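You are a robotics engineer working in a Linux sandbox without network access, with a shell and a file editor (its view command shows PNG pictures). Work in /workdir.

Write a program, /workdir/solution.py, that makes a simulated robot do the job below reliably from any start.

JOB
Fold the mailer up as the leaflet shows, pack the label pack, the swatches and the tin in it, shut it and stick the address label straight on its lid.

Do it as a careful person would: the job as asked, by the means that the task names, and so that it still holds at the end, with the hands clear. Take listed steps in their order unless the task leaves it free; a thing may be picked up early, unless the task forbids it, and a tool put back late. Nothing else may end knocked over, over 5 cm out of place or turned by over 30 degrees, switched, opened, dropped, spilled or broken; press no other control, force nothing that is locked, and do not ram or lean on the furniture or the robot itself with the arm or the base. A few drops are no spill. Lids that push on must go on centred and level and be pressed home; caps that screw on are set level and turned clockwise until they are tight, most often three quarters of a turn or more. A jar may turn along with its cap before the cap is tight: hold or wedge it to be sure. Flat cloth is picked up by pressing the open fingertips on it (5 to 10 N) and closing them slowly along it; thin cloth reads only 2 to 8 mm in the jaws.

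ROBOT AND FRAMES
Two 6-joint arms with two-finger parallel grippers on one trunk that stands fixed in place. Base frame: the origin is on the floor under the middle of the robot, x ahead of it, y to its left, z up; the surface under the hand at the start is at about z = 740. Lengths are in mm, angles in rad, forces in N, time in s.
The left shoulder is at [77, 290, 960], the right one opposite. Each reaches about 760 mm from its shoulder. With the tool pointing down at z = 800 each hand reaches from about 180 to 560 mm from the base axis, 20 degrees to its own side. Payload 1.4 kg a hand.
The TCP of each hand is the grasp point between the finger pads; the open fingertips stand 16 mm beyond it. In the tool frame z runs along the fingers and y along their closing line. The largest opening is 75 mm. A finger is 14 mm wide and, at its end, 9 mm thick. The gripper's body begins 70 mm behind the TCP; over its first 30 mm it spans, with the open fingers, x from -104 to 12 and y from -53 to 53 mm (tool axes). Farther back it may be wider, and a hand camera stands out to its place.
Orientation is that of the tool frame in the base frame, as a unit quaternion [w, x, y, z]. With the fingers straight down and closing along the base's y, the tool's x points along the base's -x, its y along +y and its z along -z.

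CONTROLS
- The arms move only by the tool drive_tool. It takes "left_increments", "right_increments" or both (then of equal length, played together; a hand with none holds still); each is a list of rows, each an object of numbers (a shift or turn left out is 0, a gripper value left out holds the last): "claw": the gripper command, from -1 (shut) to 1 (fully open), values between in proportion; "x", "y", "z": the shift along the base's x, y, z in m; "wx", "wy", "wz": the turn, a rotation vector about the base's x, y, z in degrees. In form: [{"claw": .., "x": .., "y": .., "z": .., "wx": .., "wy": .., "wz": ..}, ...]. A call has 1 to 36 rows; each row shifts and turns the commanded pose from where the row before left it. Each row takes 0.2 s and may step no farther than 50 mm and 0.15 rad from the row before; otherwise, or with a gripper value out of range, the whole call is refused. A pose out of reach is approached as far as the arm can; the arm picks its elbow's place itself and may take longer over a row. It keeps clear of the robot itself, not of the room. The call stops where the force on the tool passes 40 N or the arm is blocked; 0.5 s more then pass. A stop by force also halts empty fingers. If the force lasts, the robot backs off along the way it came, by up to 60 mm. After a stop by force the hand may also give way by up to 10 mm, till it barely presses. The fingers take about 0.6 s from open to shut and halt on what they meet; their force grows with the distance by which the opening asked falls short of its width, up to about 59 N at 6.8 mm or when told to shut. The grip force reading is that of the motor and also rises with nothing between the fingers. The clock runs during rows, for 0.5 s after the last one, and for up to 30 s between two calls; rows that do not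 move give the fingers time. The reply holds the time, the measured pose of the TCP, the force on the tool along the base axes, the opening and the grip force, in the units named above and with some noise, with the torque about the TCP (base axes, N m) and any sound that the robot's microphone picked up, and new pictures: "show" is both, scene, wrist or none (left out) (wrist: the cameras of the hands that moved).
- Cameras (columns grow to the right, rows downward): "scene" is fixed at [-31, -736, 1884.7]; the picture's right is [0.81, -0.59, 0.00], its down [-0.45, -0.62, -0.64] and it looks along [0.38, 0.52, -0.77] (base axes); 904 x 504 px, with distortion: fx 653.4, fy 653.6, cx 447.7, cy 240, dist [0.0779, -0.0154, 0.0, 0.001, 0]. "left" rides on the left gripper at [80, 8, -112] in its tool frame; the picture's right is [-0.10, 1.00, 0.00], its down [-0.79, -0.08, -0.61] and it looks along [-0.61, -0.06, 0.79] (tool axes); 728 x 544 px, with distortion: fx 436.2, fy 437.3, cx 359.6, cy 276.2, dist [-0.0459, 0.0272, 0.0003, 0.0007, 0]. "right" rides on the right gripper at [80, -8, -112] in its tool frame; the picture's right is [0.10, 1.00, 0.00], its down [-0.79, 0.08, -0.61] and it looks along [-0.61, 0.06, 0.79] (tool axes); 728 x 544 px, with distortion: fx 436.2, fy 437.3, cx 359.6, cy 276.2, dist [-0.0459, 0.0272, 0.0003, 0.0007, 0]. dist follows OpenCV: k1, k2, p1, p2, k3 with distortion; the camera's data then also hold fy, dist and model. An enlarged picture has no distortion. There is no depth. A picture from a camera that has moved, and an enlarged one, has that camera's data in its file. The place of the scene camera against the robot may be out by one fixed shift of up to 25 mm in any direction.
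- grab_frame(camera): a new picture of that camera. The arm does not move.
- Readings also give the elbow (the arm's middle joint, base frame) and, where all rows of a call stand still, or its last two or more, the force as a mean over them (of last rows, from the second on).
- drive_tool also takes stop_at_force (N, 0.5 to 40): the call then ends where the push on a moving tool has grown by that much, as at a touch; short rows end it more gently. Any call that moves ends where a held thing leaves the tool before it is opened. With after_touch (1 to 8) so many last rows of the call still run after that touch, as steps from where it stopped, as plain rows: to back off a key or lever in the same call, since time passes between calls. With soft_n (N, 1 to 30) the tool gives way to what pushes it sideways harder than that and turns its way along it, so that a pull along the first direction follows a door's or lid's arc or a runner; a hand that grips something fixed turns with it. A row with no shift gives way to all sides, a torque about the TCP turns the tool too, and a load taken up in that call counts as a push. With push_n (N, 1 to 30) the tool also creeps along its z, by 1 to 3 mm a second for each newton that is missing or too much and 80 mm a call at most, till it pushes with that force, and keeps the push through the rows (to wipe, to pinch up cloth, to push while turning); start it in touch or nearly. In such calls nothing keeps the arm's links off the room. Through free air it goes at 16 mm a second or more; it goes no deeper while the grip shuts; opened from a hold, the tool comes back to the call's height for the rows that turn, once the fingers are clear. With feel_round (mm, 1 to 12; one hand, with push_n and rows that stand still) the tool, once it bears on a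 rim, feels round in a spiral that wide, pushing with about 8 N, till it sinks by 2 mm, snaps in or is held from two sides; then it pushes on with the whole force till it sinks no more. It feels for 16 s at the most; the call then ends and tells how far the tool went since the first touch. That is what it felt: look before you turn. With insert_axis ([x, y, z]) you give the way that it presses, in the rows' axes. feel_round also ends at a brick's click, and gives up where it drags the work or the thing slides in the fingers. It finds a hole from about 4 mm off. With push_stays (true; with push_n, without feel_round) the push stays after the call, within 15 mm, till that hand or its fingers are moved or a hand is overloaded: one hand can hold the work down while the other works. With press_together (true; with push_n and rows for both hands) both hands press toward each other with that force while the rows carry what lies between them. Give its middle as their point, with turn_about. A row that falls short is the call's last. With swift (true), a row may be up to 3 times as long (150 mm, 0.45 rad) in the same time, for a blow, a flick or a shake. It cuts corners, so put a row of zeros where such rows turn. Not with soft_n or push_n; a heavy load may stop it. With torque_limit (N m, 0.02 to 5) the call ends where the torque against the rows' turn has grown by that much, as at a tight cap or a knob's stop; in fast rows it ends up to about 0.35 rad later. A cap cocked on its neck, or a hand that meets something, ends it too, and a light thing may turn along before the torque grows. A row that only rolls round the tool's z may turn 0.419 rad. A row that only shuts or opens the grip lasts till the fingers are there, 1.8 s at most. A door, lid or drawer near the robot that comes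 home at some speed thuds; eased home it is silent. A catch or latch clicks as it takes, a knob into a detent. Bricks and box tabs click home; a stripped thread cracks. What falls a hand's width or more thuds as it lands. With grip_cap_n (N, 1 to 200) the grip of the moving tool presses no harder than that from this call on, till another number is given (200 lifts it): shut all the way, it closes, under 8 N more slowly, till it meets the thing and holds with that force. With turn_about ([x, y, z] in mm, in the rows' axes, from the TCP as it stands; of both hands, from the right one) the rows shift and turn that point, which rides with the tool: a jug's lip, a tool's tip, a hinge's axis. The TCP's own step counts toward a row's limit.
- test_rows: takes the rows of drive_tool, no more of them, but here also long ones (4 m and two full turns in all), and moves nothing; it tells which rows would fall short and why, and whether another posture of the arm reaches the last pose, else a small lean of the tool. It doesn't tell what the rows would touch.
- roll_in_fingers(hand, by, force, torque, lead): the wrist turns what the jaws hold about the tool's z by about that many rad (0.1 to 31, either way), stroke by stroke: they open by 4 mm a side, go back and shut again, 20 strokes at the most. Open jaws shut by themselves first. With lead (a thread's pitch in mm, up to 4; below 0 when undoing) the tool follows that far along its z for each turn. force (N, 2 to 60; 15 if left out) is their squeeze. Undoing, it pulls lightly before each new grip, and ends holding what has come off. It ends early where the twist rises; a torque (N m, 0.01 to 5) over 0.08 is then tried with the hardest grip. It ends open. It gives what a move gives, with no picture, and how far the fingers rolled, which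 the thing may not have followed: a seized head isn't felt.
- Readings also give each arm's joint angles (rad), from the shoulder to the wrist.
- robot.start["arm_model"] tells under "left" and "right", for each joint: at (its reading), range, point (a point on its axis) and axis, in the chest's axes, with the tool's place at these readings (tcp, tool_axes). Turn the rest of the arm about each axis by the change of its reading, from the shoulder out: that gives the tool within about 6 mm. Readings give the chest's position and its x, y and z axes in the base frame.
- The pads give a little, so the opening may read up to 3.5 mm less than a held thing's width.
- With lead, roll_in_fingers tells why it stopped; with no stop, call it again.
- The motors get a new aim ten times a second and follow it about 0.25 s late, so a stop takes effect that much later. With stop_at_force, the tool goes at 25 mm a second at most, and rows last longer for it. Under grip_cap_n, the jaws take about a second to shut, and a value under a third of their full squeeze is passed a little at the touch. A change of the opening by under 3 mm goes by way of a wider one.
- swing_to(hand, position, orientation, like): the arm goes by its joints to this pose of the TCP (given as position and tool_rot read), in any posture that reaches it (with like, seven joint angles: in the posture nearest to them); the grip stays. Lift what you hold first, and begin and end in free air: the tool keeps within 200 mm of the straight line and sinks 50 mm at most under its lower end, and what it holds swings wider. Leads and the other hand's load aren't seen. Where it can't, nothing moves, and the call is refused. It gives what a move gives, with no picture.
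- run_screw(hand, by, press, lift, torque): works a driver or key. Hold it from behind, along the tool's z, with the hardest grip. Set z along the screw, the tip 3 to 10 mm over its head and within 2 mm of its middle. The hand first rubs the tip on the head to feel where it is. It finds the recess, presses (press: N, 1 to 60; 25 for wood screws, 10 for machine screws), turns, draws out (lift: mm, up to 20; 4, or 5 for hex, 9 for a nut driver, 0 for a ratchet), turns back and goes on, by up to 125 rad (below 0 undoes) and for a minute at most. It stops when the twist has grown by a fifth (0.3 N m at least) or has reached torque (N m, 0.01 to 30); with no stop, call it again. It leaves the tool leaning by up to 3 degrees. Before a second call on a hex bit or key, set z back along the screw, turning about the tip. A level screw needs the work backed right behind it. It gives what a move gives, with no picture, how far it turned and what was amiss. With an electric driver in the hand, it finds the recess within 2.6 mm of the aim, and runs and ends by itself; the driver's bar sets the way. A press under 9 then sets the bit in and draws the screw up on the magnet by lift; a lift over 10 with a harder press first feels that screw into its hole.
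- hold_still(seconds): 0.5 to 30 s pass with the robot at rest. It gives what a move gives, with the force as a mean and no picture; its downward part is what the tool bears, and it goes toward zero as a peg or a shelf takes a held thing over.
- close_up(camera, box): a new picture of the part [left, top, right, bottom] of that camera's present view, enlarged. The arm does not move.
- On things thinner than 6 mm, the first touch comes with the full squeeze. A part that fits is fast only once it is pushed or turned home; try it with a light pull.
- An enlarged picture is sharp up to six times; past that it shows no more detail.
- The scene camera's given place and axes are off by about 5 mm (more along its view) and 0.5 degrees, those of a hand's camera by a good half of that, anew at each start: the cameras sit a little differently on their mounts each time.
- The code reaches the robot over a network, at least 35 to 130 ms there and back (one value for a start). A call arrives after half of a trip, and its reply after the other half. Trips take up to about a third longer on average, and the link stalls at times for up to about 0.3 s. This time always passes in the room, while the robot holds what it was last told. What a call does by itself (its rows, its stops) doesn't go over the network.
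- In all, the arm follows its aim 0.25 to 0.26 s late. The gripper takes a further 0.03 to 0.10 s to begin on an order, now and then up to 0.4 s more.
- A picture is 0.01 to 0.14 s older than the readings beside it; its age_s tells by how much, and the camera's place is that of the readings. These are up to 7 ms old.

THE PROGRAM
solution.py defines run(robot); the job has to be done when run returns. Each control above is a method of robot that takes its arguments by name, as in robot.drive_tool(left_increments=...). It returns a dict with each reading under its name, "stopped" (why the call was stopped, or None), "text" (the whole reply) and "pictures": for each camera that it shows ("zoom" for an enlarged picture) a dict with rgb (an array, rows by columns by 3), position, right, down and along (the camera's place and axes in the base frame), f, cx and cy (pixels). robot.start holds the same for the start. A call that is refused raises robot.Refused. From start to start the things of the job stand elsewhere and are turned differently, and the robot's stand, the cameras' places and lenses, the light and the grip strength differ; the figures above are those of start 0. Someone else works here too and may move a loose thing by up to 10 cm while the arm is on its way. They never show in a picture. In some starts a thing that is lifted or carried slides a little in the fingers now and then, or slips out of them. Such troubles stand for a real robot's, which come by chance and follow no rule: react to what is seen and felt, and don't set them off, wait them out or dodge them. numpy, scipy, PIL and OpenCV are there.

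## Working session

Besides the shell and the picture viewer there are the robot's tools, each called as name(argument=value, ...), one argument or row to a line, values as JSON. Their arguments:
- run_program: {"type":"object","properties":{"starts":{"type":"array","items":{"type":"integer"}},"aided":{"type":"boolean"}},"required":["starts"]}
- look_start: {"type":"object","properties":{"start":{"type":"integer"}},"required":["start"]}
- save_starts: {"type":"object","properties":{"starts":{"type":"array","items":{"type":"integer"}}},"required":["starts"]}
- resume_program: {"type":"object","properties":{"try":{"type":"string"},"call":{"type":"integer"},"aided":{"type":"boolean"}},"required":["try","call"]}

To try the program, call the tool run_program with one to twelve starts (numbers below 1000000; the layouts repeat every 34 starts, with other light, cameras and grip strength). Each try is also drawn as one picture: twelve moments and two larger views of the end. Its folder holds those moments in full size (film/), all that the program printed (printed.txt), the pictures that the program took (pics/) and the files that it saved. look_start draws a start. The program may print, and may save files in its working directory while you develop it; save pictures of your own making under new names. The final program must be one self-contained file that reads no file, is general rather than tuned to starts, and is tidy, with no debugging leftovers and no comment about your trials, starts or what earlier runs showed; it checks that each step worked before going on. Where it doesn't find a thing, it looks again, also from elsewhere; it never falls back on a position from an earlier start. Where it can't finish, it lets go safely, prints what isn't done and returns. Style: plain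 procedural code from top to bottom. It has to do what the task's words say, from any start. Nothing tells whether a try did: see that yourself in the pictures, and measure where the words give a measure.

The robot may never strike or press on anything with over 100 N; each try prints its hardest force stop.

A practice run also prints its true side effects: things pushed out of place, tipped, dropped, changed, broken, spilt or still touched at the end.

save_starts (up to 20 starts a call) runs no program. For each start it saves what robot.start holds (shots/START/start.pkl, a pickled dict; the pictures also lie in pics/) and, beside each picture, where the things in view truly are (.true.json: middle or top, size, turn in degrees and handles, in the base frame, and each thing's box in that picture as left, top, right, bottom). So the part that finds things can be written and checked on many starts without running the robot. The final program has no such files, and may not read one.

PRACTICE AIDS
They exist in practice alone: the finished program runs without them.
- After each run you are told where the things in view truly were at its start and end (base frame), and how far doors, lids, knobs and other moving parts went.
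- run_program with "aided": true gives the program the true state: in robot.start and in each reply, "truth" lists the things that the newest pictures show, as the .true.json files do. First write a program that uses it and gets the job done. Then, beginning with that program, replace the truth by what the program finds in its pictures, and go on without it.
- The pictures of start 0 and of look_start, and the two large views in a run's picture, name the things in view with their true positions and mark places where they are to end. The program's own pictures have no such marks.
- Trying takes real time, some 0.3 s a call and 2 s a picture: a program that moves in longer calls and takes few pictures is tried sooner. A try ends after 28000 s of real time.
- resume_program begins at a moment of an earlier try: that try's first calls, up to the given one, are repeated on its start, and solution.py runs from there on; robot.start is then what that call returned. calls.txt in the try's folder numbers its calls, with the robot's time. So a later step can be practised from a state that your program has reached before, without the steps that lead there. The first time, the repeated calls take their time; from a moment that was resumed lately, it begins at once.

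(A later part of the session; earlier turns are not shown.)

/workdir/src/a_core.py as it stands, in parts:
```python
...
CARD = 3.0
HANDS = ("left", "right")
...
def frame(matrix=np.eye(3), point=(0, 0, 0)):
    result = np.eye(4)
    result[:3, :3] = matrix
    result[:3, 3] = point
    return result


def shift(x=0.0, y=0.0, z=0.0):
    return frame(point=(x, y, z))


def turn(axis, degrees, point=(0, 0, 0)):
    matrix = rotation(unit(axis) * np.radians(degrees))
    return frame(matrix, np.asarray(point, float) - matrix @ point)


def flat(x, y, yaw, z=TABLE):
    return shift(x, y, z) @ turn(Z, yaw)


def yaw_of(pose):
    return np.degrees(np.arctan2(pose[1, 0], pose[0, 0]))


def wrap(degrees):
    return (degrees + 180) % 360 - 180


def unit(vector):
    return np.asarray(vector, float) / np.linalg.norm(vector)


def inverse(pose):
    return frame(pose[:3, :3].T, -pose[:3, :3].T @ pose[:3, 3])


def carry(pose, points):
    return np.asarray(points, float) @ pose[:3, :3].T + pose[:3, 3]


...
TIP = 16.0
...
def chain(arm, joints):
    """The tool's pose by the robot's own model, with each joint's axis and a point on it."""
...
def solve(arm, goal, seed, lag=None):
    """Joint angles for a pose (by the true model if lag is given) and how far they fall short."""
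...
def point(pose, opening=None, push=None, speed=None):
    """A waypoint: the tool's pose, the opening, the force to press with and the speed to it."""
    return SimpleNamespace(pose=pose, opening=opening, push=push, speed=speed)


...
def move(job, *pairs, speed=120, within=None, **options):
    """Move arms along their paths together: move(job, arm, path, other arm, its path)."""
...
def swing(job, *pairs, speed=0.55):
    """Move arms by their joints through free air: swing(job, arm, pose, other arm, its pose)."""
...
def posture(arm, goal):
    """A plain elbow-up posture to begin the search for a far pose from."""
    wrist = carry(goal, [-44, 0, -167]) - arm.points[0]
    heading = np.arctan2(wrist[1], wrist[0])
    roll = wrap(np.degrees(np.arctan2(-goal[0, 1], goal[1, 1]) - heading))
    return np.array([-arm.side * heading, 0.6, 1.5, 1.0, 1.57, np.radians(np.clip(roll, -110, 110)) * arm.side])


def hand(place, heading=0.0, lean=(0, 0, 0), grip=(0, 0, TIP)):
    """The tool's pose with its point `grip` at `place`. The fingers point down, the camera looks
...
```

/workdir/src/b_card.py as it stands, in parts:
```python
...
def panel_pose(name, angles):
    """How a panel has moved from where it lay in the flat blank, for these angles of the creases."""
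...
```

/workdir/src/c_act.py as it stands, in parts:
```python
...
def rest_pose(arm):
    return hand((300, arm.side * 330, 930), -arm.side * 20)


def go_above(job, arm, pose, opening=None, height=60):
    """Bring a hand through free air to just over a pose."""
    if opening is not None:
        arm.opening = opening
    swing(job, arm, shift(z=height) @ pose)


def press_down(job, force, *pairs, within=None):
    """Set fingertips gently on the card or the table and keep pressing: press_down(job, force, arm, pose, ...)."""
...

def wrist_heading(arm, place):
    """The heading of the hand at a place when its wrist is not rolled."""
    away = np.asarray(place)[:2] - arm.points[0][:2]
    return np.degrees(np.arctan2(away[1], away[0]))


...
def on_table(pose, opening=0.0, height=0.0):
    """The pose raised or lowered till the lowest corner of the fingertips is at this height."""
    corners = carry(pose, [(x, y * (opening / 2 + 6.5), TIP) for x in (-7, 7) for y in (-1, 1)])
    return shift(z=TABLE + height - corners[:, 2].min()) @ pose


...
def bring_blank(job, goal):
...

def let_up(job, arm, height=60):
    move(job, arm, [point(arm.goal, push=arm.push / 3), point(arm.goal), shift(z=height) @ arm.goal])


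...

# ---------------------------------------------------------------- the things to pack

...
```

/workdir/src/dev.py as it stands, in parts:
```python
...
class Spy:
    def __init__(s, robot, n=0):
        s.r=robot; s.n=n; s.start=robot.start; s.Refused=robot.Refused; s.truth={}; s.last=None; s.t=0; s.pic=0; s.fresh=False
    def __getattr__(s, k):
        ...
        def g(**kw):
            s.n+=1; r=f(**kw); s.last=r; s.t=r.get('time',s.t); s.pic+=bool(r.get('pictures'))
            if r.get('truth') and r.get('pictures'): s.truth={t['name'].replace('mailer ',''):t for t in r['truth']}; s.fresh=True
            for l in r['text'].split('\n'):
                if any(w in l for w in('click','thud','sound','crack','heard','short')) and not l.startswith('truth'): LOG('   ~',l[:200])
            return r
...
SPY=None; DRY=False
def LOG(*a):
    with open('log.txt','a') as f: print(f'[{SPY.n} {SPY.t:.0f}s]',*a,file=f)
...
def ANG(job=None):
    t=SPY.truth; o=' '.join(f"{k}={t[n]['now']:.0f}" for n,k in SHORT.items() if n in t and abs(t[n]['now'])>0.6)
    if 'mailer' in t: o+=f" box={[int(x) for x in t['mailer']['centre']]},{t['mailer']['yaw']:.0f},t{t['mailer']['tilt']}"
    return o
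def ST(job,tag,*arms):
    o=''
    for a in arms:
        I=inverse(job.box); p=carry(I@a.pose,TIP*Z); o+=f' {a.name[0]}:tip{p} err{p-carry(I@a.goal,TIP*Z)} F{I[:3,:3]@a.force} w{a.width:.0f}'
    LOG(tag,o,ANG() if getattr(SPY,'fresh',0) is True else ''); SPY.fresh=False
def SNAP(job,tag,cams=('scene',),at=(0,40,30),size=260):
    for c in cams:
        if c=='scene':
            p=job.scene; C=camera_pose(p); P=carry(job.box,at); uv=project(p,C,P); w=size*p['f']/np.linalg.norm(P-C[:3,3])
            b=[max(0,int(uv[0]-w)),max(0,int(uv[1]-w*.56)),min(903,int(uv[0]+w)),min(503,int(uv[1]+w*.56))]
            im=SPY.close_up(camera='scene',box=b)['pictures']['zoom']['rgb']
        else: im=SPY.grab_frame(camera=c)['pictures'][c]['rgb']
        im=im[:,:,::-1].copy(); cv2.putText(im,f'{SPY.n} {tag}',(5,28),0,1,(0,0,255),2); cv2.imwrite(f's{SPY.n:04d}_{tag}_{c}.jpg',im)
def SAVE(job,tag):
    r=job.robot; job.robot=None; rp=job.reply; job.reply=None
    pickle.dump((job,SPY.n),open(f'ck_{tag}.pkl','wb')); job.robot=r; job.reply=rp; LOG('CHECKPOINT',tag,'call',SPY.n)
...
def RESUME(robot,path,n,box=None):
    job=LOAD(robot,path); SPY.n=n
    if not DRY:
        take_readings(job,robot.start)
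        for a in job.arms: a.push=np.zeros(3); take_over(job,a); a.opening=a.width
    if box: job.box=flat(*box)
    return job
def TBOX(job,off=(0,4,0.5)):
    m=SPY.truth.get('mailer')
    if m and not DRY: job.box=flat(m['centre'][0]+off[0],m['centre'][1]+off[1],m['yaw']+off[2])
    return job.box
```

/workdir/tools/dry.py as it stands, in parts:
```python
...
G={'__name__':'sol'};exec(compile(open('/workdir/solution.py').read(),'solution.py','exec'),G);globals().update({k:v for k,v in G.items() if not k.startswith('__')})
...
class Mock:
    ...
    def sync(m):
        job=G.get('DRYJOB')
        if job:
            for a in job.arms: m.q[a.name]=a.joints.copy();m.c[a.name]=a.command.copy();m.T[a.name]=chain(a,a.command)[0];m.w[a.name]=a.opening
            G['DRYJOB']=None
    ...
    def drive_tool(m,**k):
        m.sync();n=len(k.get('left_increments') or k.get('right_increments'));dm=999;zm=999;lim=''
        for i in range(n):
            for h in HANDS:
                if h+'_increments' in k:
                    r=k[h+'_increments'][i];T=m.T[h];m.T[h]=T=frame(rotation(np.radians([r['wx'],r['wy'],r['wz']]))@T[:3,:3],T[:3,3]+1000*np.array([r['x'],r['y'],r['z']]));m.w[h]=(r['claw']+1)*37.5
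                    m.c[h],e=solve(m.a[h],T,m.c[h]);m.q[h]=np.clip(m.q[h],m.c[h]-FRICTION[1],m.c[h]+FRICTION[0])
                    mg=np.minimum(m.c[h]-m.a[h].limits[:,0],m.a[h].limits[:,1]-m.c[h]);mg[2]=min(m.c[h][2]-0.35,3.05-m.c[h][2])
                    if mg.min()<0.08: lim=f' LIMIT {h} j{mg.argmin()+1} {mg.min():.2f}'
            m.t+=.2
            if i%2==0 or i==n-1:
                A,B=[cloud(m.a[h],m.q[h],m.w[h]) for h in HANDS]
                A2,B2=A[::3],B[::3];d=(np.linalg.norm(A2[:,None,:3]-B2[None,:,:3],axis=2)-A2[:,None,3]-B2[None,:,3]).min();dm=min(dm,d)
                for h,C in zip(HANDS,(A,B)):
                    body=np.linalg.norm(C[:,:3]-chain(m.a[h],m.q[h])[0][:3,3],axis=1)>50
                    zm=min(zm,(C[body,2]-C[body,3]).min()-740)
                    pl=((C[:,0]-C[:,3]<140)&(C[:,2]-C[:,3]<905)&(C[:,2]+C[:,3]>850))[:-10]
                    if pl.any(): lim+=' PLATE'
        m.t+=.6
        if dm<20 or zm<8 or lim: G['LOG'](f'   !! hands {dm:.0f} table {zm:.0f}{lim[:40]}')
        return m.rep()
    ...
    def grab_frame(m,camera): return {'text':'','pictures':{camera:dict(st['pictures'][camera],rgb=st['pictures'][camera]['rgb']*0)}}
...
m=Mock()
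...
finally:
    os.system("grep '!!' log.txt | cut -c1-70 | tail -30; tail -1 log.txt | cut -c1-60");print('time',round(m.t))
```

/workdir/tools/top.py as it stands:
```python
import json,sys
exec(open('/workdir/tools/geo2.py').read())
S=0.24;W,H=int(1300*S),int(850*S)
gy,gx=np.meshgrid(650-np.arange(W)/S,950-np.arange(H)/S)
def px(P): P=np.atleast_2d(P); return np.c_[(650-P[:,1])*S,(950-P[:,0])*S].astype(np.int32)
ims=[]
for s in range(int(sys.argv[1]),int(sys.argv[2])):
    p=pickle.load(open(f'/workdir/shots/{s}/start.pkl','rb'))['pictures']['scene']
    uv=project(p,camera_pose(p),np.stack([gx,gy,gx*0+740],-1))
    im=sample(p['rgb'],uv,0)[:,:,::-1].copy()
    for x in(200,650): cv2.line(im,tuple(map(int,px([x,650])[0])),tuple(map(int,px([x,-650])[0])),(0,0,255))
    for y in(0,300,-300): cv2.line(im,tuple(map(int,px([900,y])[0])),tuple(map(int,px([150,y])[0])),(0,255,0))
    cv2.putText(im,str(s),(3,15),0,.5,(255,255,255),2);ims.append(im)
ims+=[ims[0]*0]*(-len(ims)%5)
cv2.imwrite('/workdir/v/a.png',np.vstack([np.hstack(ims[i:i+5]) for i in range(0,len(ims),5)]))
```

View /workdir/v/a.png

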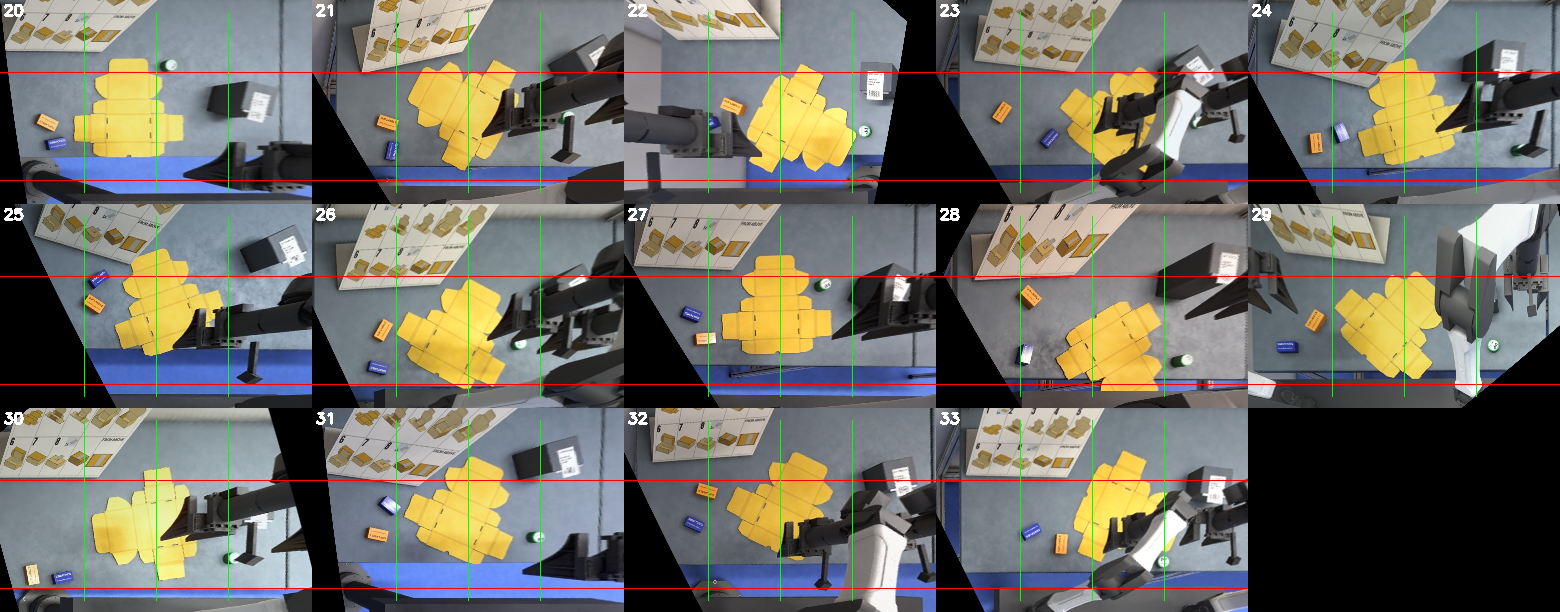

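```bash
cd /workdir
python3 - <<'E'
s=open('src/c_act.py').read()
a=s.index('def let_up'); b=s.index('# ---------------------------------------------------------------- the things')
s=s[:a]+s[b:]
s=s.replace('''def wrist_heading''','''def let_up(job, arm, height=70):
    move(job, arm, [point(arm.goal, push=arm.push / 3), point(arm.goal), shift(z=height) @ arm.goal])


def room_of(arm, path):
    """How far the joints stay from their limits, and the elbow from straight, along a path."""
    poses = [getattr(way, "pose", way) for way in path]
    joints, room = posture(arm, poses[0]), np.inf
    for pose in poses:
        joints, short = solve(arm, pose, joints)
        spare = np.minimum(joints - arm.limits[:, 0] - [0, 0, 0.6, 0, 0, 0], arm.limits[:, 1] - joints)
        room = min(room, spare.min() if short < 1 else -0.7 - short / 100)
    return room


def within_reach(arm, make_path, leans=(0, 10, 20, 28, 36)):
    """The path for the least of these leans that leaves the joints enough room."""
    paths = [make_path(lean) for lean in leans]
    return paths[int(np.argmax([min(room_of(arm, path), 0.2) for path in paths]))]


def wrist_heading''')
open('src/c_act.py','w').write(s)
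open('src/d_fold.py','w').write('''# ---------------------------------------------------------------- folding

CREASE = 0.03
OUTER, TOP, INNER = 63.0, 6.8, 60.1


def arm_at(job, side):
    """The arm on that side of the mailer, when its front wall faces the robot."""
    return job.arms[side > 0]


def direction(out, angle):
    return np.asarray(out, float) * np.cos(np.radians(angle)) + Z * np.sin(np.radians(angle))


def toward_robot(job, along):
    return along * (1 if (job.box[:3, :3] @ along)[0] < 0 else -1)


def placed(job, pose, opening=None, push=(0, 0, 0), speed=None):
    """A waypoint given in the mailer's frame."""
    return point(job.box @ pose, opening, job.box[:3, :3] @ np.asarray(push, float), speed)


def spring(length, angle, rest=0.0):
    """The torque with which a crease of this length resists being folded on from its rest."""
    return CREASE * length * min(angle - rest, 7 + 0.44 * (angle - min(rest, 0)))


def hold_down(job, arm, place, heading, lean, opening=75, force=20):
    pose = job.box @ hand(place, heading, lean)
    pose = on_table(pose, opening, CARD + 1)
    go_above(job, arm, pose, opening, 90)
    press_down(job, force, arm, pose)


def hold_base(job, side, middle=0.0, opening=75):
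    hold_down(job, arm_at(job, side), (side * 50, middle, 0), 90 + side * 90, side * 22 * X, opening)


def pinch_up(job, arm, edge, out, heading, span=66, angle=35, force=22):
    """Raise a flap that lies flat: one finger presses behind its crease, the other takes its edge."""
    out, across = np.asarray(out, float), np.cross(out, Z)
    inner = -np.sign(hand((0, 0, 0), heading)[:3, 1] @ out)

    def plan(lean):
        pose = hand(edge - out * span / 2, heading, toward_robot(job, across) * lean)
        pose = on_table(job.box @ turn(across, -3, edge) @ pose, span + 10, 1)
        pivot = carry(pose, (0, inner * (span / 2 + 3), TIP))
        return [pose, turn(job.box[:3, :3] @ across, angle + 3, pivot) @ pose]

    pose = within_reach(arm, plan)[0]
    go_above(job, arm, pose, min(75, span + 10), 70)
    move(job, arm, [shift(z=25) @ pose, point(shift(z=9) @ pose, speed=40)], within=2, grip_cap_n=13)
    move(job, arm, [point(pose, speed=18), point(pose, push=-3 * Z), point(pose, push=-12 * Z)])
    arm.touch = np.array([0, inner * span / 2, TIP])
    move(job, arm, [point(pose, push=-12 * Z), point(pose, 0, push=-12 * Z)])
    arm.touch = np.array([0, inner * (arm.width / 2 + 6), TIP])
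    raised = turn(job.box[:3, :3] @ across, angle, carry(pose, arm.touch)) @ pose
    move(job, arm, [point(pose, push=-force * Z), point(raised, push=-force * Z)], speed=150)
    MARK(job,'up',arm)
    move(job, arm, [point(raised, 75, push=-7 * Z), point(raised), shift(z=70) @ raised], grip_cap_n=200)
    arm.touch = TIP * Z


def approach_edge(job, arm, pose, out, opening):
    """Come down beside a raised flap's edge without touching the table."""
    before = shift(*job.box[:3, :3] @ out * 12) @ pose
    go_above(job, arm, before, opening, 70)
    move(job, arm, point(shift(z=12) @ before, speed=80), within=2)
    move(job, arm, point(before, speed=25), within=2)


def lay_over(job, arm, hinge, out, size, heading, start, end, lean=30):
    """Take a raised flap by its edge with the shut fingers and lay it over, so that it springs back upright."""
    length, width = size
    out, across = np.asarray(out, float), np.cross(out, Z)
    axis = direction(out, 90 - lean)
    angles = np.r_[np.linspace(start, 90 - lean + 5, 5), np.linspace(90 - lean + 20, end, 6)]

    def plan(aside):
        upright = turn(across, -lean) @ hand((0, 0, 0), heading, toward_robot(job, across) * aside)
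        corners = carry(upright, [(x, y, TIP) for x in (-7, 7) for y in (-6.5, 6.5)])
        rim = corners[np.argsort(corners @ direction(out, 180 - lean))[2:]].mean(0)
        bite = (length * np.sin(np.radians(start)) - 5 - rim[2] + corners[:, 2].min()) / axis[2]
        path = []
        for angle in angles:
            along, normal = direction(out, angle), direction(out, angle + 90)
            depth = np.interp(angle, [start, 75 - lean, 95 - lean, 125 - lean], [bite, bite - 3.5, bite - 3, 17])
            place = along * length - axis * depth if angle < 90 - lean else along * (length - depth)
            corner = rim if angle < 90 else corners[np.argmax(corners @ normal)]
            pose = shift(*(hinge + place - normal * CARD / 2 - corner + across * (corner @ across))) @ upright
            push = normal * spring(width, angle, start) / (length - 10)
            path.append(placed(job, pose, push=push))
        return path

    path = within_reach(arm, plan)
    approach_edge(job, arm, path[0].pose, out, 0)
    move(job, arm, path[:5], speed=50)
    MARK(job,'edge',arm)
    move(job, arm, path[5:], speed=70)
    MARK(job,'over',arm)
    move(job, arm, [way.pose for way in path[:5:-1]] + [shift(*job.box[:3, :3] @ out * 15 + Z * 70) @ path[6].pose])


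def raise_front(job):
    left, right = job.arms
    for _ in range(4):
        if job.angles["front"] > 17:
            break
        pinch_up(job, right, np.array([-50, -121.6, 0]), -Y, 0)
        observe(job)
    swing(job, right, rest_pose(right))
    hold_down(job, left, (-45, 22, 0), -90, 25 * Y, force=24)
    lay_over(job, right, np.array([55, -59, CARD / 2]), -Y, (62.6, 190), 0, job.angles["front"], 168)
    let_up(job, left)
    observe(job)


def carry_box(job, goal):
    """Take the upright front wall between the fingers and slide the mailer to another place."""
    arm = job.arms[1]
    grip = hand((30, -59, 40), 0)
    turn_by = wrap(yaw_of(goal) - yaw_of(job.box))
    grip = max((grip, hand((-30, -59, 40), 180)), key=lambda pose: room_of(arm, [job.box @ pose, goal @ pose]))
    go_above(job, arm, job.box @ grip, 45, 70)
    move(job, arm, point(job.box @ grip, speed=60), within=2.5)
    move(job, arm, point(job.box @ grip, 0), grip_cap_n=200)
    start, end = carry(job.box, (0, 25, 0)), carry(goal, (0, 25, 0))
    places = [flat(*(start + (end - start) * part)[:2], yaw_of(job.box) + turn_by * part) @ shift(y=-25)
              for part in np.linspace(0, 1, 7)[1:]]
    move(job, arm, [shift(z=1) @ place @ grip for place in places], within=3)
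    move(job, arm, [point(goal @ grip, 40), point(goal @ grip), shift(z=70) @ goal @ grip])
    job.box = goal
    observe(job)


def prefold_back_ear(job, side):
    arm, other, name = arm_at(job, side), arm_at(job, -side), ("back ear", side)
    swing(job, other, rest_pose(other))
    for _ in range(4):
        if job.angles[name] > 19:
            break
        pinch_up(job, arm, np.array([side * 149.3, 85, 0]), side * X, 90, span=60)
        observe(job)
    swing(job, arm, rest_pose(arm))
    hold_base(job, -side)
    lay_over(job, arm, np.array([side * 95, 85, CARD / 2]), side * X, (54.3, 58), 90, job.angles[name], 165)
    let_up(job, other)
    observe(job)


def prefold_front_ear(job, side):
    """Push the ear round its upright crease with one finger, then squeeze it against the wall."""
    arm, other = arm_at(job, side), arm_at(job, -side)
    start = job.angles["front ear", side]

    def way(angle, radius, opening):
        along = np.array([side * np.cos(np.radians(angle)), np.sin(np.radians(angle)), 0])
        edge = np.array([side * 95, -59, 16]) + along * radius
        middle = edge + side * 7 * X - Y * (opening / 2 + np.interp(angle, [60, 120], [10, -1]))
        return placed(job, hand(middle, 90 + side * 90, side * 38 * X), opening)

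    path = [way(start - 25, 50, 0), way(start, 46, 0), way(0, 40, 0), way(30, 38, 0), way(50, 36, 0),
            way(52, 36, 20), way(54, 36, 40), way(56, 36, 60), way(80, 36, 60), way(105, 36, 60), way(130, 36, 60)]
    squeezed = hand((side * 68, -57, 16), 90 + side * 90, side * 38 * X)
    hold_base(job, -side)
    go_above(job, arm, path[0].pose, 0, 80)
    move(job, arm, point(path[0].pose, speed=70), within=3)
    move(job, arm, path[1:5], speed=70)
    MARK(job,'50',arm)
    move(job, arm, path[5:], speed=70)
    MARK(job,'130',arm)
    move(job, arm, [placed(job, shift(y=-8) @ squeezed, 44), placed(job, shift(y=-2) @ squeezed, 28),
                    placed(job, squeezed, 14), placed(job, squeezed, 6), placed(job, squeezed)])
    MARK(job,'squeezed',arm)
    move(job, arm, [placed(job, shift(y=-2) @ squeezed, 28), path[-1], path[-2], path[-3], path[-4],
                    shift(z=80) @ path[-4].pose])
    let_up(job, other)
    observe(job)


def raise_back(job, side):
    """Swing the back wall up by its ear and keep hold of it."""
    arm, other = arm_at(job, side), arm_at(job, -side)

    def way(angle, lean, push=(0, 0, 0)):
        place = carry(panel_pose("back", {"back": angle}), (side * 95, 103, 45))
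        return placed(job, hand(place, 90, -lean * Y, (0, 0, TIP - 9)), push=push)

    def plan(lean):
        return [way(angle, np.interp(angle, [0, 90], [lean, 42])) for angle in (0, 20, 40, 60, 75, 91)]

    path = within_reach(arm, plan)
    hold_base(job, -side, 20, 50)
    go_above(job, arm, path[0].pose, 45, 70)
    move(job, arm, point(path[0].pose, speed=60), within=2)
    move(job, arm, point(path[0].pose, 0), grip_cap_n=10)
    MARK(job,'gripped',arm)
    for step, push in zip(path[1:], [(0, -2, 0), (0, -3, -2), (0, -3, -4), (0, -2, -6), (0, 0, -8)]):
        step.push = job.box[:3, :3] @ push
    move(job, arm, path[1:4], speed=70)
    MARK(job,'60',arm)
    let_up(job, other, 90)
    swing(job, other, rest_pose(other))
    move(job, arm, path[4:], speed=70)
    observe(job)


def roll_side(job, side):
    """Lift a side flap by its edge, roll it over the ears and squeeze it till its tabs take."""
    arm, out = arm_at(job, side), side * X
    start = job.angles["top", side] + job.angles["inner", side]
    bite = INNER * np.sin(np.radians(start)) - 6

    def way(outer, inner, opening, lean):
        total = outer + inner
        hinge = (98.3 * out + CARD / 2 * Z + OUTER * direction(out, outer)
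                 + TOP * direction(out, outer + inner / 2))
        depth = np.interp(total, [65, 110], [bite, 18])
        tip = hinge + direction(out, total) * INNER - Z * depth if total < 90 else (
            hinge + direction(out, total) * (INNER - depth))
        tip = tip + direction(out, total - 90) * CARD / 2 + out * np.interp(total, [160, 200], [6.5, 0])
        return placed(job, hand(tip + out * opening / 2, 90, -lean * Y), opening)

    stages = [(0, start, 75), (8, 35, 75), (26, 50, 75), (50, 56, 75), (72, 60, 75), (90, 68, 75), (94, 95, 75),
              (93, 125, 75), (92, 148, 75), (91, 150, 62), (90, 152, 50), (90, 155, 38), (90, 162, 26), (90, 172, 16),
              (90, 180, 0)]
    path = within_reach(arm, lambda lean: [way(*stage, lean) for stage in stages], (27, 33))
    approach_edge(job, arm, path[0].pose, out, 75)
    for a,b in((0,3),(3,6),(6,9),(9,14)):
        move(job, arm, path[a:b], speed=70, grip_cap_n=200)
        MARK(job,stages[b-1],arm)
    move(job, arm, [path[-1], path[-1].pose])
    MARK(job,'squeezed',arm)
    move(job, arm, point(path[-1].pose, push=-8 * Z))
    observe(job)


''')
s=open('src/dev.py').read()
s+='''
TN={'front':'front wall','back':'back wall','lid':'lid','tuck':'tuck flap'}
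for s_,w_ in((-1,'left'),(1,'right')):
    for k_,n_ in(('front ear','front ear'),('back ear','back ear'),('outer','outer wall'),('top','wall top'),('inner','inner wall'),('wing','lid wing')): TN[k_,s_]=w_+' '+n_
def TSTATE(job):
    if not hasattr(job,'angles'): job.angles={k:0. for k in TN}
    for k,n in TN.items():
        if n in SPY.truth: job.angles[k]=SPY.truth[n]['now']
    TBOX(job)
MARKS=True; PICS=()
def MARK(job,tag,*arms):
    if not MARKS: return
    if PICS: SNAP(job,str(tag).replace(' ',''),[a.name if c=='hand' else c for c in PICS for a in arms[:1]])
    else: SPY.grab_frame(camera='scene')
    ST(job,tag,*arms)
def tobserve(job):
    SPY.grab_frame(camera='scene'); LOG('==>',ANG()); TSTATE(job); SPY.fresh=False
    if DRY:
        for k in job.angles:
            if job.angles[k]==0: job.angles[k]=22. if k=='front' or k[0]=='back ear' else -38. if k[0]=='front ear' else 9.
observe=tobserve
'''
s=s.replace("if r.get('truth') and r.get('pictures'): s.truth={t['name'].replace('mailer ',''):t for t in r['truth']}; s.fresh=True","if r.get('truth') and r.get('pictures'): s.truth={**s.truth,**{t['name'].replace('mailer ',''):t for t in r['truth']}}; s.seen=[t['name'].replace('mailer ','') for t in r['truth']]; s.fresh=True")
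s=s.replace("""f"{k}={t[n]['now']:.0f}" for n,k""","""f"{k}{'=' if n in SPY.seen else '~'}{t[n]['now']:.0f}" for n,k""").replace("s.pic=0;","s.pic=0; s.seen=[];")
open('src/dev.py','w').write(s)
E
cat > src/x10.py <<'E'
def look_at_blank(job):
    tobserve(job)
    if DRY: job.box=flat(CX,-40,0)
CX=400
def run(robot):
    job=RESUME(robot,'/workdir/runs/010_start7/ck_cal.pkl',37); L,R=job.arms
    observe(job)
    bring_blank(job,flat(CX,-40,0))
    swing(job,L,rest_pose(L))
    if DRY: job.angles['front']=0
    raise_front(job)
    swing(job,L,rest_pose(L))
    carry_box(job,flat(CX,-70,-90))
    SAVE(job,'a')
    for side in(1,-1):
        swing(job,L,rest_pose(L),R,rest_pose(R))
        for i in range(3):
            pinch_up(job,arm_at(job,side),np.array([side*228.2,0,0]),side*X,90,span=66,angle=40); observe(job)
            if job.angles['top',side]+job.angles['inner',side]>17: break
    for side in(1,-1):
        if DRY: job.angles['back ear',side]=0
        prefold_back_ear(job,side)
    SAVE(job,'b')
    for side in(1,-1):
        swing(job,L,rest_pose(L),R,rest_pose(R))
        prefold_front_ear(job,side)
    SAVE(job,'c')
    swing(job,L,rest_pose(L),R,rest_pose(R))
    raise_back(job,-1)
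    roll_side(job,1)
    move(job,L,[point(L.goal,40),point(L.goal),shift(z=80)@L.goal],grip_cap_n=200)
    roll_side(job,-1)
    SAVE(job,'d')
E
./mk x10.py; python3 tools/dry.py 7
```

```text
[51 23s]    !! hands 212 table 0
[62 41s]    !! hands 1 table 33
[64 43s]    !! hands 1 table 33
[70 55s] EXC Trouble('the right hand cannot reach [ 341. -10
time 55Traceback (most recent call last):
  File "/workdir/tools/dry.py", line 65, in <module>
    try: G['run'](m)
         ~~~~~~~~^^^
  File "solution.py", line 1034, in run
    try: _run(robot)
         ~~~~^^^^^^^
  File "solution.py", line 1008, in run
    carry_box(job,flat(CX,-70,-90))
    ~~~~~~~~~^^^^^^^^^^^^^^^^^^^^^^
  File "solution.py", line 791, in carry_box
    move(job, arm, [shift(z=1) @ place @ grip for place in places], within=3)
    ~~~~^^^^^^^^^^^^^^^^^^^^^^^^^^^^^^^^^^^^^^^^^^^^^^^^^^^^^^^^^^^^^^^^^^^^^
  File "solution.py", line 266, in move
    send(job, arms, [joint_commands(arm, own) for arm, own in zip(arms, steps)], **options)
                     ~~~~~~~~~~~~~~^^^^^^^^^^
  File "solution.py", line 220, in joint_commands
    raise Trouble(f"the {arm.name} hand cannot reach {np.round(pose[:3, 3])}")
sol.Trouble: the right hand cannot reach [ 341. -100.  797.]
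```

```bash
cd /workdir; python3 - <<'E'
s=open('tools/dry.py').read()
s=s.replace("d=(np.linalg.norm(A2[:,None,:3]-B2[None,:,:3],axis=2)-A2[:,None,3]-B2[None,:,3]).min();dm=min(dm,d)","""D=(np.linalg.norm(A2[:,None,:3]-B2[None,:,:3],axis=2)-A2[:,None,3]-B2[None,:,3]);d=D.min()
                if d<dm: dm=d;ij=np.unravel_index(D.argmin(),D.shape);wh=' '.join(str(np.round(carry(inverse(chain(m.a[h],m.q[h])[0]),C[k,:3])).astype(int)) for h,C,k in zip(HANDS,(A2,B2),ij))""")
s=s.replace("if dm<20 or zm<8 or lim: G['LOG'](f'   !! hands {dm:.0f} table {zm:.0f}{lim[:40]}')","if dm<24 or (zm<8 and 'pinch_up' not in fn) or lim: G['LOG'](f'!! {fn} hands {dm:.0f} {wh if dm<24 else str()} table {zm:.0f}{lim[:30]}')")
s=s.replace("m.sync();n=len(","import traceback;fn='/'.join(f.name for f in traceback.extract_stack() if f.name not in('<module>','run','move','send','g','drive_tool','swing'));m.sync();n=len(")
s=s.replace("cut -c1-70","cut -c1-150")
open('tools/dry.py','w').write(s)
s=open('src/d_fold.py').read()
s=s.replace("""    arm = job.arms[1]
    grip = hand((30, -59, 40), 0)
    turn_by = wrap(yaw_of(goal) - yaw_of(job.box))
    grip = max((grip, hand((-30, -59, 40), 180)), key=lambda pose: room_of(arm, [job.box @ pose, goal @ pose]))
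""","""    arm = job.arms[0]
    turn_by = wrap(yaw_of(goal) - yaw_of(job.box))
    grip = inverse(goal) @ within_reach(arm, lambda lean: [
        place @ hand((-30, -59, 40), 0, -lean * X) for place in (job.box, goal)])[1]
""")
s=s.replace("""    let_up(job, left)
    observe(job)""","""    let_up(job, left)
    swing(job, right, rest_pose(right))
    observe(job)""")
open('src/d_fold.py','w').write(s)
E
./mk x10.py; python3 tools/dry.py 7 2>&1 | tail -20
```

```text
[62 41s] !! raise_front/lay_over hands 1 [-104   20  -58] [  83    0 -120] table 33
[64 43s] !! raise_front/lay_over hands 1 [-104   20  -58] [  83    0 -120] table 33
[136 155s] !! prefold_back_ear/lay_over hands 22 [ 10 -47 -58] [-104  -60  -55] table 27
[138 157s] !! prefold_back_ear/lay_over hands 22 [ 10 -47 -58] [-104  -60  -55] table 27
[149 176s] !! prefold_front_ear hands 17 [-104    0  -74] [-104  -53  -55] table 33
[151 179s] !! prefold_front_ear hands 6 [-104  -38  -64] [-104  -22  -55] table 33
[153 180s] !! prefold_front_ear hands 7 [-104  -38  -64] [-104  -14  -55] table 33
[164 201s] !! prefold_front_ear hands 22 [-104   42  -55] [-104   20  -90] table 27
[166 204s] !! prefold_front_ear hands 12 [-104   45  -55] [-104   20  -90] table 27
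[168 205s] !! prefold_front_ear hands 14 [-104   37  -55] [-104   20  -90] table 27
[176 222s] !! raise_back hands 17 [ 10 -47 -58] [-104  -48  -55] table 44
[177 224s] !! raise_back hands 17 [ 10 -47 -58] [-104  -48  -55] table 44
[179 225s] !! raise_back hands 18 [ 10 -47 -58] [-104  -40  -58] table 44
[181 227s] !! raise_back/let_up hands 16 [-85 -47 -85] [-104  -36  -55] table 44
[215 265s] CHECKPOINT d call 215
time 265
```

```bash
cd /workdir; python3 - <<'E'
s=open('src/d_fold.py').read()
s=s.replace("""def hold_base(job, side, middle=0.0, opening=75):
    hold_down(job, arm_at(job, side), (side * 50, middle, 0), 90 + side * 90, side * 22 * X, opening)""","""def hold_base(job, side):
    hold_down(job, arm_at(job, side), (side * 54, 24, 0), 90 + side * 90, side * 30 * X, 42, 22)""")
s=s.replace("hold_base(job, -side, 20, 50)","hold_base(job, -side)")
s=s.replace("side * 38 * X","side * 41 * X").replace("side * 68, -57","side * 72, -57")
s=s.replace("(-45, 22, 0), -90, 25 * Y","(-45, 26, 0), -90, 36 * Y").replace("np.array([55, -59, CARD / 2])","np.array([62, -59, CARD / 2])")
open('src/d_fold.py','w').write(s)
E
./mk x10.py; python3 tools/dry.py 7 2>&1 | tail -20
```

```text
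[215 267s] CHECKPOINT d call 215
time 267
```

resume_program(
  try="runs/032_start7",
  call=37,
  aided=true,
)

```text
start 7: the program ran to its end; ended at 425 s after 205 calls; force stops 2, the hardest at 40 N; side effects: sample box is still touched; sample box right front ear is still touched; picture: runs/044_start7/film.png
truly, at the start (base frame, mm): mailer middle [362.0, -96.0, 741.0], turned -94.0 degrees; label pack middle [389.0, 230.0, 748.0], turned -74.0 degrees; mailer inside top [366.0, -96.0, 743.0], turned -94.0 degrees; address label middle [540.0, -438.0, 815.0], turned -63.0 degrees; mailer left front ear middle [282.0, 31.0, 741.0], turned to -0.0 degrees (shut 90.0, open 0.0); mailer right outer wall middle [353.0, -226.0, 741.0], turned to -0.0 degrees (shut 90.0, open 0.0); mailer right wall top middle [351.0, -260.0, 741.0], turned to 0.0 degrees (shut 90.0, open 0.0); mailer right front ear middle [265.0, -210.0, 741.0], turned to -0.0 degrees (shut 90.0, open 0.0); mailer left outer wall middle [372.0, 34.0, 741.0], turned to -0.0 degrees (shut 90.0, open 0.0); mailer right back ear middle [443.0, -223.0, 741.0], turned to 0.0 degrees (shut 90.0, open 0.0); mailer left wall top middle [374.0, 69.0, 741.0], turned to 0.0 degrees (shut 90.0, open 0.0); mailer right inner wall middle [348.0, -295.0, 741.0], turned to 0.0 degrees (shut 90.0, open 0.0); mailer left inner wall middle [377.0, 103.0, 741.0], turned to 0.0 degrees (shut 90.0, open 0.0); mailer front wall middle [272.0, -89.0, 741.0], turned to 0.0 degrees (shut 90.0, open 0.0); mailer back wall middle [453.0, -102.0, 741.0], turned to -0.0 degrees (shut 90.0, open 0.0); mailer left back ear middle [460.0, 19.0, 741.0], turned to 0.0 degrees (shut 90.0, open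 0.0)
truly, at the end (base frame, mm): mailer middle [409.0, -55.0, 741.0], turned -89.0 degrees; label pack middle [265.0, 475.0, 748.0], turned 40.0 degrees; mailer inside top [413.0, -54.0, 743.0], turned -89.0 degrees; swatches middle [363.0, 394.0, 748.0], turned -22.0 degrees; address label middle [540.0, -438.0, 815.0], turned -63.0 degrees; mailer right front ear middle [375.0, -166.0, 771.0], turned to 52.9 degrees (shut 90.0, open 0.0); mailer left outer wall middle [406.0, 75.0, 742.0], turned to 0.8 degrees (shut 90.0, open 0.0); mailer left back ear middle [496.0, 42.0, 768.0], turned to 91.2 degrees (shut 90.0, open 0.0); mailer right outer wall middle [412.0, -185.0, 741.0], turned to -0.0 degrees (shut 90.0, open 0.0); mailer back wall middle [500.0, -53.0, 742.0], turned to 0.0 degrees (shut 90.0, open 0.0); mailer front wall middle [351.0, -56.0, 773.0], turned to 92.9 degrees (shut 90.0, open 0.0); mailer right wall top middle [412.0, -219.0, 742.0], turned to 1.3 degrees (shut 90.0, open 0.0); mailer left front ear middle [345.0, 65.0, 772.0], turned to -9.5 degrees (shut 90.0, open 0.0); mailer left wall top middle [405.0, 110.0, 742.0], turned to 0.3 degrees (shut 90.0, open 0.0); mailer right inner wall middle [413.0, -251.0, 755.0], turned to 23.5 degrees (shut 90.0, open 0.0); mailer left inner wall middle [405.0, 143.0, 753.0], turned to 18.6 degrees (shut 90.0, open 0.0)
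truly, parts that move: mailer left front ear turns from 90 (shut) to 0 (open) degrees: -0 at the start, -19.7 to 0.5 on the way, -9.5 at the end; mailer right outer wall turns from 90 (shut) to 0 (open) degrees: -0 at the start, -3.7 to 0.1 on the way, -0 at the end; mailer right wall top turns from 90 (shut) to 0 (open) degrees: 0 at the start, -0.2 to 8.8 on the way, 1.3 at the end; mailer right front ear turns from 90 (shut) to 0 (open) degrees: -0 at the start, -19.7 to 52.9 on the way, 52.9 at the end; mailer left outer wall turns from 90 (shut) to 0 (open) degrees: -0 at the start, -0.2 to 1.5 on the way, 0.8 at the end; mailer right back ear turns from 90 (shut) to 0 (open) degrees: 0 at the start, 0 to 172 on the way, 91.2 at the end; mailer left wall top turns from 90 (shut) to 0 (open) degrees: 0 at the start, -0.6 to 10.6 on the way, 0.3 at the end; mailer right inner wall turns from 90 (shut) to 0 (open) degrees: 0 at the start, -0.3 to 54.2 on the way, 23.5 at the end
```

```bash
cd /workdir; ./lg 200 4
```

```text
[40 74s] ==>  box=[362, -96, 741],-94,t0
[46 86s] slide stopped time: 86.5
left_position: [453.1, 14.1, 768.6]
left_tool_rot: [0.146, 0.32, 0.93
[48 88s] ==> rfe=1 box=[363, -85, 742],-80,t0
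[53 100s] ==> rfe=1 box=[385, -58, 742],-10,t0
[58 108s] ==> rfe=1 box=[396, -45, 742],-1,t0
[69 127s] up  r:tip[-53.  -84.1  20.5] err[-3.  -0.9 -4.1] F[-0.9 -2.4 22.4] w59 F=36 rfe=1 box=[395, -48, 741],-1,t0
[71 129s] ==> F=13 rfe=1 box=[395, -48, 742],-1,t0
[81 146s] up  r:tip[-52.1 -81.6  20.4] err[-2.1  1.5 -4.5] F[-1.1 -2.  21.9] w58 F=50 rfe=1 box=[395, -51, 741],-1,t0
[83 148s] ==> F=21 rfe=1 box=[395, -51, 742],-1,t0
[96 169s] edge  r:tip[ 59.  -88.1  42.2] err[-3.   0.2 -3.3] F[ 0.1 -3.1 -3.3] w0 F=62 rfe=1 box=[395, -51, 741],-1,t0
[98 171s] over  r:tip[ 57.6 -27.   26.6] err[ -4.4 -17.9  10.9] F[-4.2 -9.9 17.6] w0 F=145 lfe=-20 rfe=-20 box=[395, -51, 741],-1,t0
[102 178s] ==> F=75 lfe=-9 rfe~-20 box=[395, -51, 741],-1,t0
[113 198s] ==> F=75 lfe=-9 rfe=-9 box=[399, -71, 742],-91,t0
[113 198s] CHECKPOINT a call 113
[120 215s] up  r:tip[184.6  -0.5  25.3] err[-2.6 -0.5 -4.3] F[ 1.7 -0.9 22.3] w62 F=75 lfe~-9 rfe=-9 rP=8 rI=38 box=[399, -73, 742],-90,t0
[122 217s] ==> F=75 lfe~-9 rfe=-9 rP=1 rI=14 box=[399, -73, 742],-90,t0
[130 233s] up  r:tip[188.6   0.2  22.9] err[ 0.5  0.2 -3.8] F[ 2.4 -0.3 20.4] w55 F=75 lfe~-9 rfe=-9 rP=4 rI=54 box=[399, -77, 742],-90,t0
[132 234s] ==> F=75 lfe~-9 rfe=-9 rP=1 rI=24 box=[399, -76, 742],-90,t0
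[143 255s] up  l:tip[-186.7   -0.2   22.2] err[ 0.8 -0.2 -7.7] F[-3.  -1.3 21.4] w61 F=75 lfe=-9 lP=11 lI=30 rfe=-9 rP~1 rI=24 box=[398, -74, 742],-90,t0
[145 257s] ==> F=75 lfe=-9 lI=9 rfe=-9 rP=1 rI=24 box=[398, -74, 742],-90,t0
[151 271s] up  l:tip[-188.9   -1.3   21.2] err[-0.7 -1.3 -6.4] F[-1.7 -0.5 21.2] w56 F=75 lfe=-9 lP=4 lI=46 rfe=-9 rP~1 rI=24 box=[398, -72, 742],-91,t0
[153 273s] ==> F=75 lfe=-9 lI=19 rfe=-9 rP=1 rI=24 box=[397, -73, 742],-91,t0
[163 292s] up  r:tip[114.3  84.4  19.5] err[ 0.3 -0.6 -5.8] F[ 0.7  1.3 19.6] w55 F=75 lfe~-9 lI~19 rfe=-9 rbe=39 rP=1 rI=24 box=[396, -76, 742],-91,t0
[165 294s] ==> F=75 lfe~-9 lI~19 rfe=-9 rbe=15 rP=1 rI=24 box=[396, -76, 742],-91,t0
[173 309s] up  r:tip[113.3  86.5  18.8] err[-0.9  1.5 -5.5] F[ 2.3 -1.  22.1] w51 F=75 lfe~-9 lI~19 rfe=-9 rbe=54 rP=1 rI=24 box=[396, -79, 742],-91,t0
[175 311s] ==> F=75 lfe~-9 lI~19 rfe=-9 rbe=23 rP=1 rI=24 box=[396, -78, 742],-91,t0
[187 331s] edge  r:tip[118.5  82.   36.4] err[-2.8 -3.  -2.6] F[ 2.1  1.  -2.4] w0 F=75 lfe=-9 lI~19 rfe~-9 rbe=68 rP=1 rI~24 box=[396, -78, 741],-91,t0
[189 333s] over  r:tip[64.  82.3 12.7] err[10.3 -2.7 -3.1] F[ 4.2 -5.2  5.3] w0 F=75 lfe=-9 lI~19 rfe~-9 rbe=172 rP~1 rI~24 box=[396, -78, 741],-91,t0
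[192 338s] ==> F=75 lfe=-9 lI~19 rfe~-9 rbe=91 rP=1 rI~24 box=[396, -78, 742],-91,t0
[199 356s] up  l:tip[-114.6   81.5   18.6] err[-0.6 -3.5 -9.4] F[-0.9  2.5 20.6] w53 F=70 lfe=-10 lbe=37 lI=19 rfe~-9 rbe=91 rP~1 rI~24 box=[397, -75, 742],-91,t0
[201 358s] ==> F=70 lfe=-10 lbe=15 lI=19 rfe~-9 rbe=91 rP~1 rI~24 box=[397, -75, 742],-91,t0
[207 373s] up  l:tip[-113.5   81.    17.5] err[ 0.8 -4.  -9.3] F[ 0.1  0.7 20.6] w50 F=70 lfe=-10 lbe=52 lI=19 rfe~-9 rbe=91 rP~1 rI~24 box=[397, -71, 742],-92,t0
[209 375s] ==> F=70 lfe=-10 lbe=23 lI=19 rfe~-9 rbe=91 rP~1 rI~24 box=[397, -72, 742],-92,t0
[220 394s] edge  l:tip[-121.6   86.1   37.8] err[-0.1  1.1 -1.6] F[-0.9  0.1 -1.6] w0 F=70 lfe~-10 lbe=63 lI~19 rfe=-9 rbe=91 rP=1 rI~24 box=[397, -71, 741],-92,t0
[222 396s] over  l:tip[-60.3  87.   12.4] err[-6.6  2.  -3.5] F[-3.7 -3.6  2.9] w0 F=70 lfe~-10 lbe=172 lI~19 rfe=-9 rbe=91 rP=1 rI~24 box=[397, -71, 741],-92,t0
[225 400s] ==> F=70 lfe~-10 lbe=91 lI~19 rfe=-9 rbe=91 rP=1 rI~24 box=[397, -71, 741],-92,t0
[225 400s] CHECKPOINT b call 225
[235 419s] 50  r:tip[135.8 -52.2  14. ] err[ 10.6 -10.7  -2. ] F[ 6.9 -6.5  5.9] w0 F=96 lfe=-10 lbe=91 lI~19 rfe=21 rbe~91 rP=1 rI=24 box=[397, -71, 742],-92,t0
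[237 421s] 130  r:tip[117.  -66.3  15.4] err[38.2 -5.8 -0.6] F[18.4 -4.1 13.9] w60 F=104 lfe=-10 lbe=91 lO=2 lI~19 rfe=21 rbe~91 rO=-4 rP=4 rI=24 box=[406, -58, 743],-90,t1
[239 423s] squeezed  r:tip[105.5 -41.3  13.6] err[33.5 15.7 -2.4] F[12.5 -3.5 10.6] w6 F=93 lfe=-10 lbe=91 lI~19 rfe=52 rbe~91 rP=1 rI=24 box=[406, -56, 741],-90,t0
[241 425s] EXC Stopped('the arm was stopped: stopped in row 3 (left hand): the force on the tool passed its limit at 40 N (the readings are from after the stop); the commanded pose is now the measured
[242 425s] F=93 lfe=-10 lbe=91 lO=1 lI~19 rfe=53 rbe~91 rP=1 rI=24 box=[409, -55, 741],-89,t0
```

```bash
cd /workdir; python3 - <<'E'
s=open('src/d_fold.py').read()
a=s.index('def lay_over'); b=s.index('def carry_box')
s=s[:a]+'''def lay_over(job, arm, hinge, out, size, heading, start, end, binding=0.0, lean=30):
    """Take a raised flap by its edge with the shut fingers and lay it over, so that it springs back upright.
    Past 135 degrees it may take `binding` newtons more for each degree."""
    length, width = size
    out, across = np.asarray(out, float), np.cross(out, Z)
    axis = direction(out, 90 - lean)
    lifting = np.linspace(start, 95 - lean, 5) if start < 85 - lean else np.array([start - 8])
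    angles = np.r_[lifting, np.linspace(lifting[-1], end, 7)[1:]]

    def plan(aside):
        upright = turn(across, -lean) @ hand((0, 0, 0), heading, toward_robot(job, across) * aside)
        corners = carry(upright, [(x, y, TIP) for x in (-7, 7) for y in (-6.5, 6.5)])
        rim = corners[np.argsort(corners @ direction(out, 180 - lean))[2:]].mean(0)
        bite = min(13, (length * np.sin(np.radians(start)) - 5 - rim[2] + corners[:, 2].min()) / axis[2])
        path = []
        for angle in angles:
            along, normal = direction(out, angle), direction(out, angle + 90)
            depth = np.interp(angle, [min(start, 40), 75 - lean, 95 - lean, 125 - lean], [bite, bite - 3.5, bite - 3, 12])
            place = along * length - axis * depth if angle < 90 - lean else along * (length - depth)
            corner = rim if angle < 90 else corners[np.argmax(corners @ normal)]
            pose = shift(*(hinge + place - normal * CARD / 2 - corner + across * (corner @ across))) @ upright
            push = spring(width, max(angle, start), start) / (length - 12) + binding * max(0, angle - 135)
            path.append(placed(job, pose, push=normal * push))
        return path

    def reached():
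        corners = carry(inverse(job.box) @ arm.pose, [(x, y, TIP) for x in (-7, 7) for y in (-6.5, 6.5)]) - hinge
        return np.degrees(np.arctan2(corners[:, 2], corners @ out)
                          + CARD / 2 / np.hypot(corners[:, 2], corners @ out)).max()

    path = within_reach(arm, plan)
    approach_edge(job, arm, path[0].pose, out, 0)
    move(job, arm, path[:-6], speed=50)
    MARK(job,'edge',arm)
    move(job, arm, path[-6:], speed=70)
    MARK(job,f'over{reached():.0f}',arm)
    for _ in range(4):
        if reached() > end - 2 or np.linalg.norm(arm.force) > 27:
            break
        move(job, arm, point(arm.goal, push=arm.push + 3.5 * unit(arm.push)))
        MARK(job,f'more{reached():.0f}',arm)
    away = shift(*job.box[:3, :3] @ out * 20 + Z * 70) @ path[-5].pose
    move(job, arm, [point(way.pose, push=way.push / 3) for way in path[:-6:-1]] + [away])


def raise_front(job):
    left, right = job.arms
    for _ in range(4):
        if job.angles["front"] > 17:
            break
        pinch_up(job, right, np.array([-50, -121.6, 0]), -Y, 0)
        observe(job)
    for end in (160, 163, 165):
        swing(job, right, rest_pose(right))
        hold_down(job, left, (-45, 26, 0), -90, 36 * Y, force=22)
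        lay_over(job, right, np.array([62, -59, CARD / 2]), -Y, (62.6, 190), 0, job.angles["front"], end, 0.35)
        let_up(job, left)
        swing(job, right, rest_pose(right))
        observe(job)
        if job.angles["front"] > 84:
            break


def grip_front(job, arm, side):
    """Hold the front wall upright, and the mailer on the table by it."""
    def grip(angle):
        return job.box @ panel_pose("front", {"front": angle}) @ inverse(
            panel_pose("front", {"front": 90})) @ hand((side * 45, -59, 38), 90 + side * 90, side * 28 * X)

    pose = grip(job.angles["front"])
    go_above(job, arm, pose, 45, 70)
    move(job, arm, point(pose, speed=60), within=2.5)
    move(job, arm, point(pose, 0), grip_cap_n=200)
    move(job, arm, [grip(89), point(grip(89), push=-5 * Z), point(grip(89), push=-10 * Z)])


def let_go(job, arm, opening=40):
    move(job, arm, [point(arm.goal, push=arm.push / 3), point(arm.goal)])
    move(job, arm, [point(arm.goal, opening), point(arm.goal), shift(z=75) @ arm.goal], grip_cap_n=200)


'''+s[b:]
s=s.replace("""    path = [way(start - 25, 50, 0), way(start, 46, 0), way(0, 40, 0), way(30, 38, 0), way(50, 36, 0),
            way(52, 36, 20), way(54, 36, 40), way(56, 36, 60), way(80, 36, 60), way(105, 36, 60), way(130, 36, 60)]""","""    path = [way(min(start, 0) - 35, 45, 0), way(min(start, 0), 37, 0), way(0, 42, 0), way(30, 41, 0), way(50, 39, 0),
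            way(52, 38, 20), way(54, 38, 40), way(56, 38, 60), way(80, 38, 60), way(105, 37, 60), way(130, 36, 60)]""")
s=s.replace("""    hold_base(job, -side)
    go_above(job, arm, path[0].pose, 0, 80)""","""    grip_front(job, other, -side)
    go_above(job, arm, path[0].pose, 0, 80)""")
s=s.replace("""shift(z=80) @ path[-4].pose])
    let_up(job, other)""","""shift(z=80) @ path[-4].pose])
    let_go(job, other)""")
open('src/d_fold.py','w').write(s)
E
sed -i 's/carry_box(job,flat(CX,-70,-90))/carry_box(job,flat(370,-25,-97))/; s/    move(job,L,\[point(L.goal,40).*/    let_go(job,L)/' src/x10.py
sed -i "s/    MARK(job,'up',arm)//; s/    MARK(job,'edge',arm)//" src/d_fold.py
sed -i "s/job.angles\[k\]=22. if k=='front' or/job.angles[k]=22. if k=='front' or/" src/dev.py
./mk x10.py; python3 tools/dry.py 7 2>&1 | tail -20
```

```text
    try: G['run'](m)
         ~~~~~~~~^^^
  File "solution.py", line 1069, in run
    try: _run(robot)
         ~~~~^^^^^^^
  File "solution.py", line 1056, in run
    prefold_front_ear(job,side)
    ~~~~~~~~~~~~~~~~~^^^^^^^^^^
  File "solution.py", line 861, in prefold_front_ear
    grip_front(job, other, -side)
    ~~~~~~~~~~^^^^^^^^^^^^^^^^^^^
  File "solution.py", line 804, in grip_front
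    move(job, arm, point(pose, speed=60), within=2.5)
    ~~~~^^^^^^^^^^^^^^^^^^^^^^^^^^^^^^^^^^^^^^^^^^^^^
  File "solution.py", line 266, in move
    send(job, arms, [joint_commands(arm, own) for arm, own in zip(arms, steps)], **options)
                     ~~~~~~~~~~~~~~^^^^^^^^^^
  File "solution.py", line 220, in joint_commands
    raise Trouble(f"the {arm.name} hand cannot reach {np.round(pose[:3, 3])}")
sol.Trouble: the left hand cannot reach [271.  40. 819.]
```

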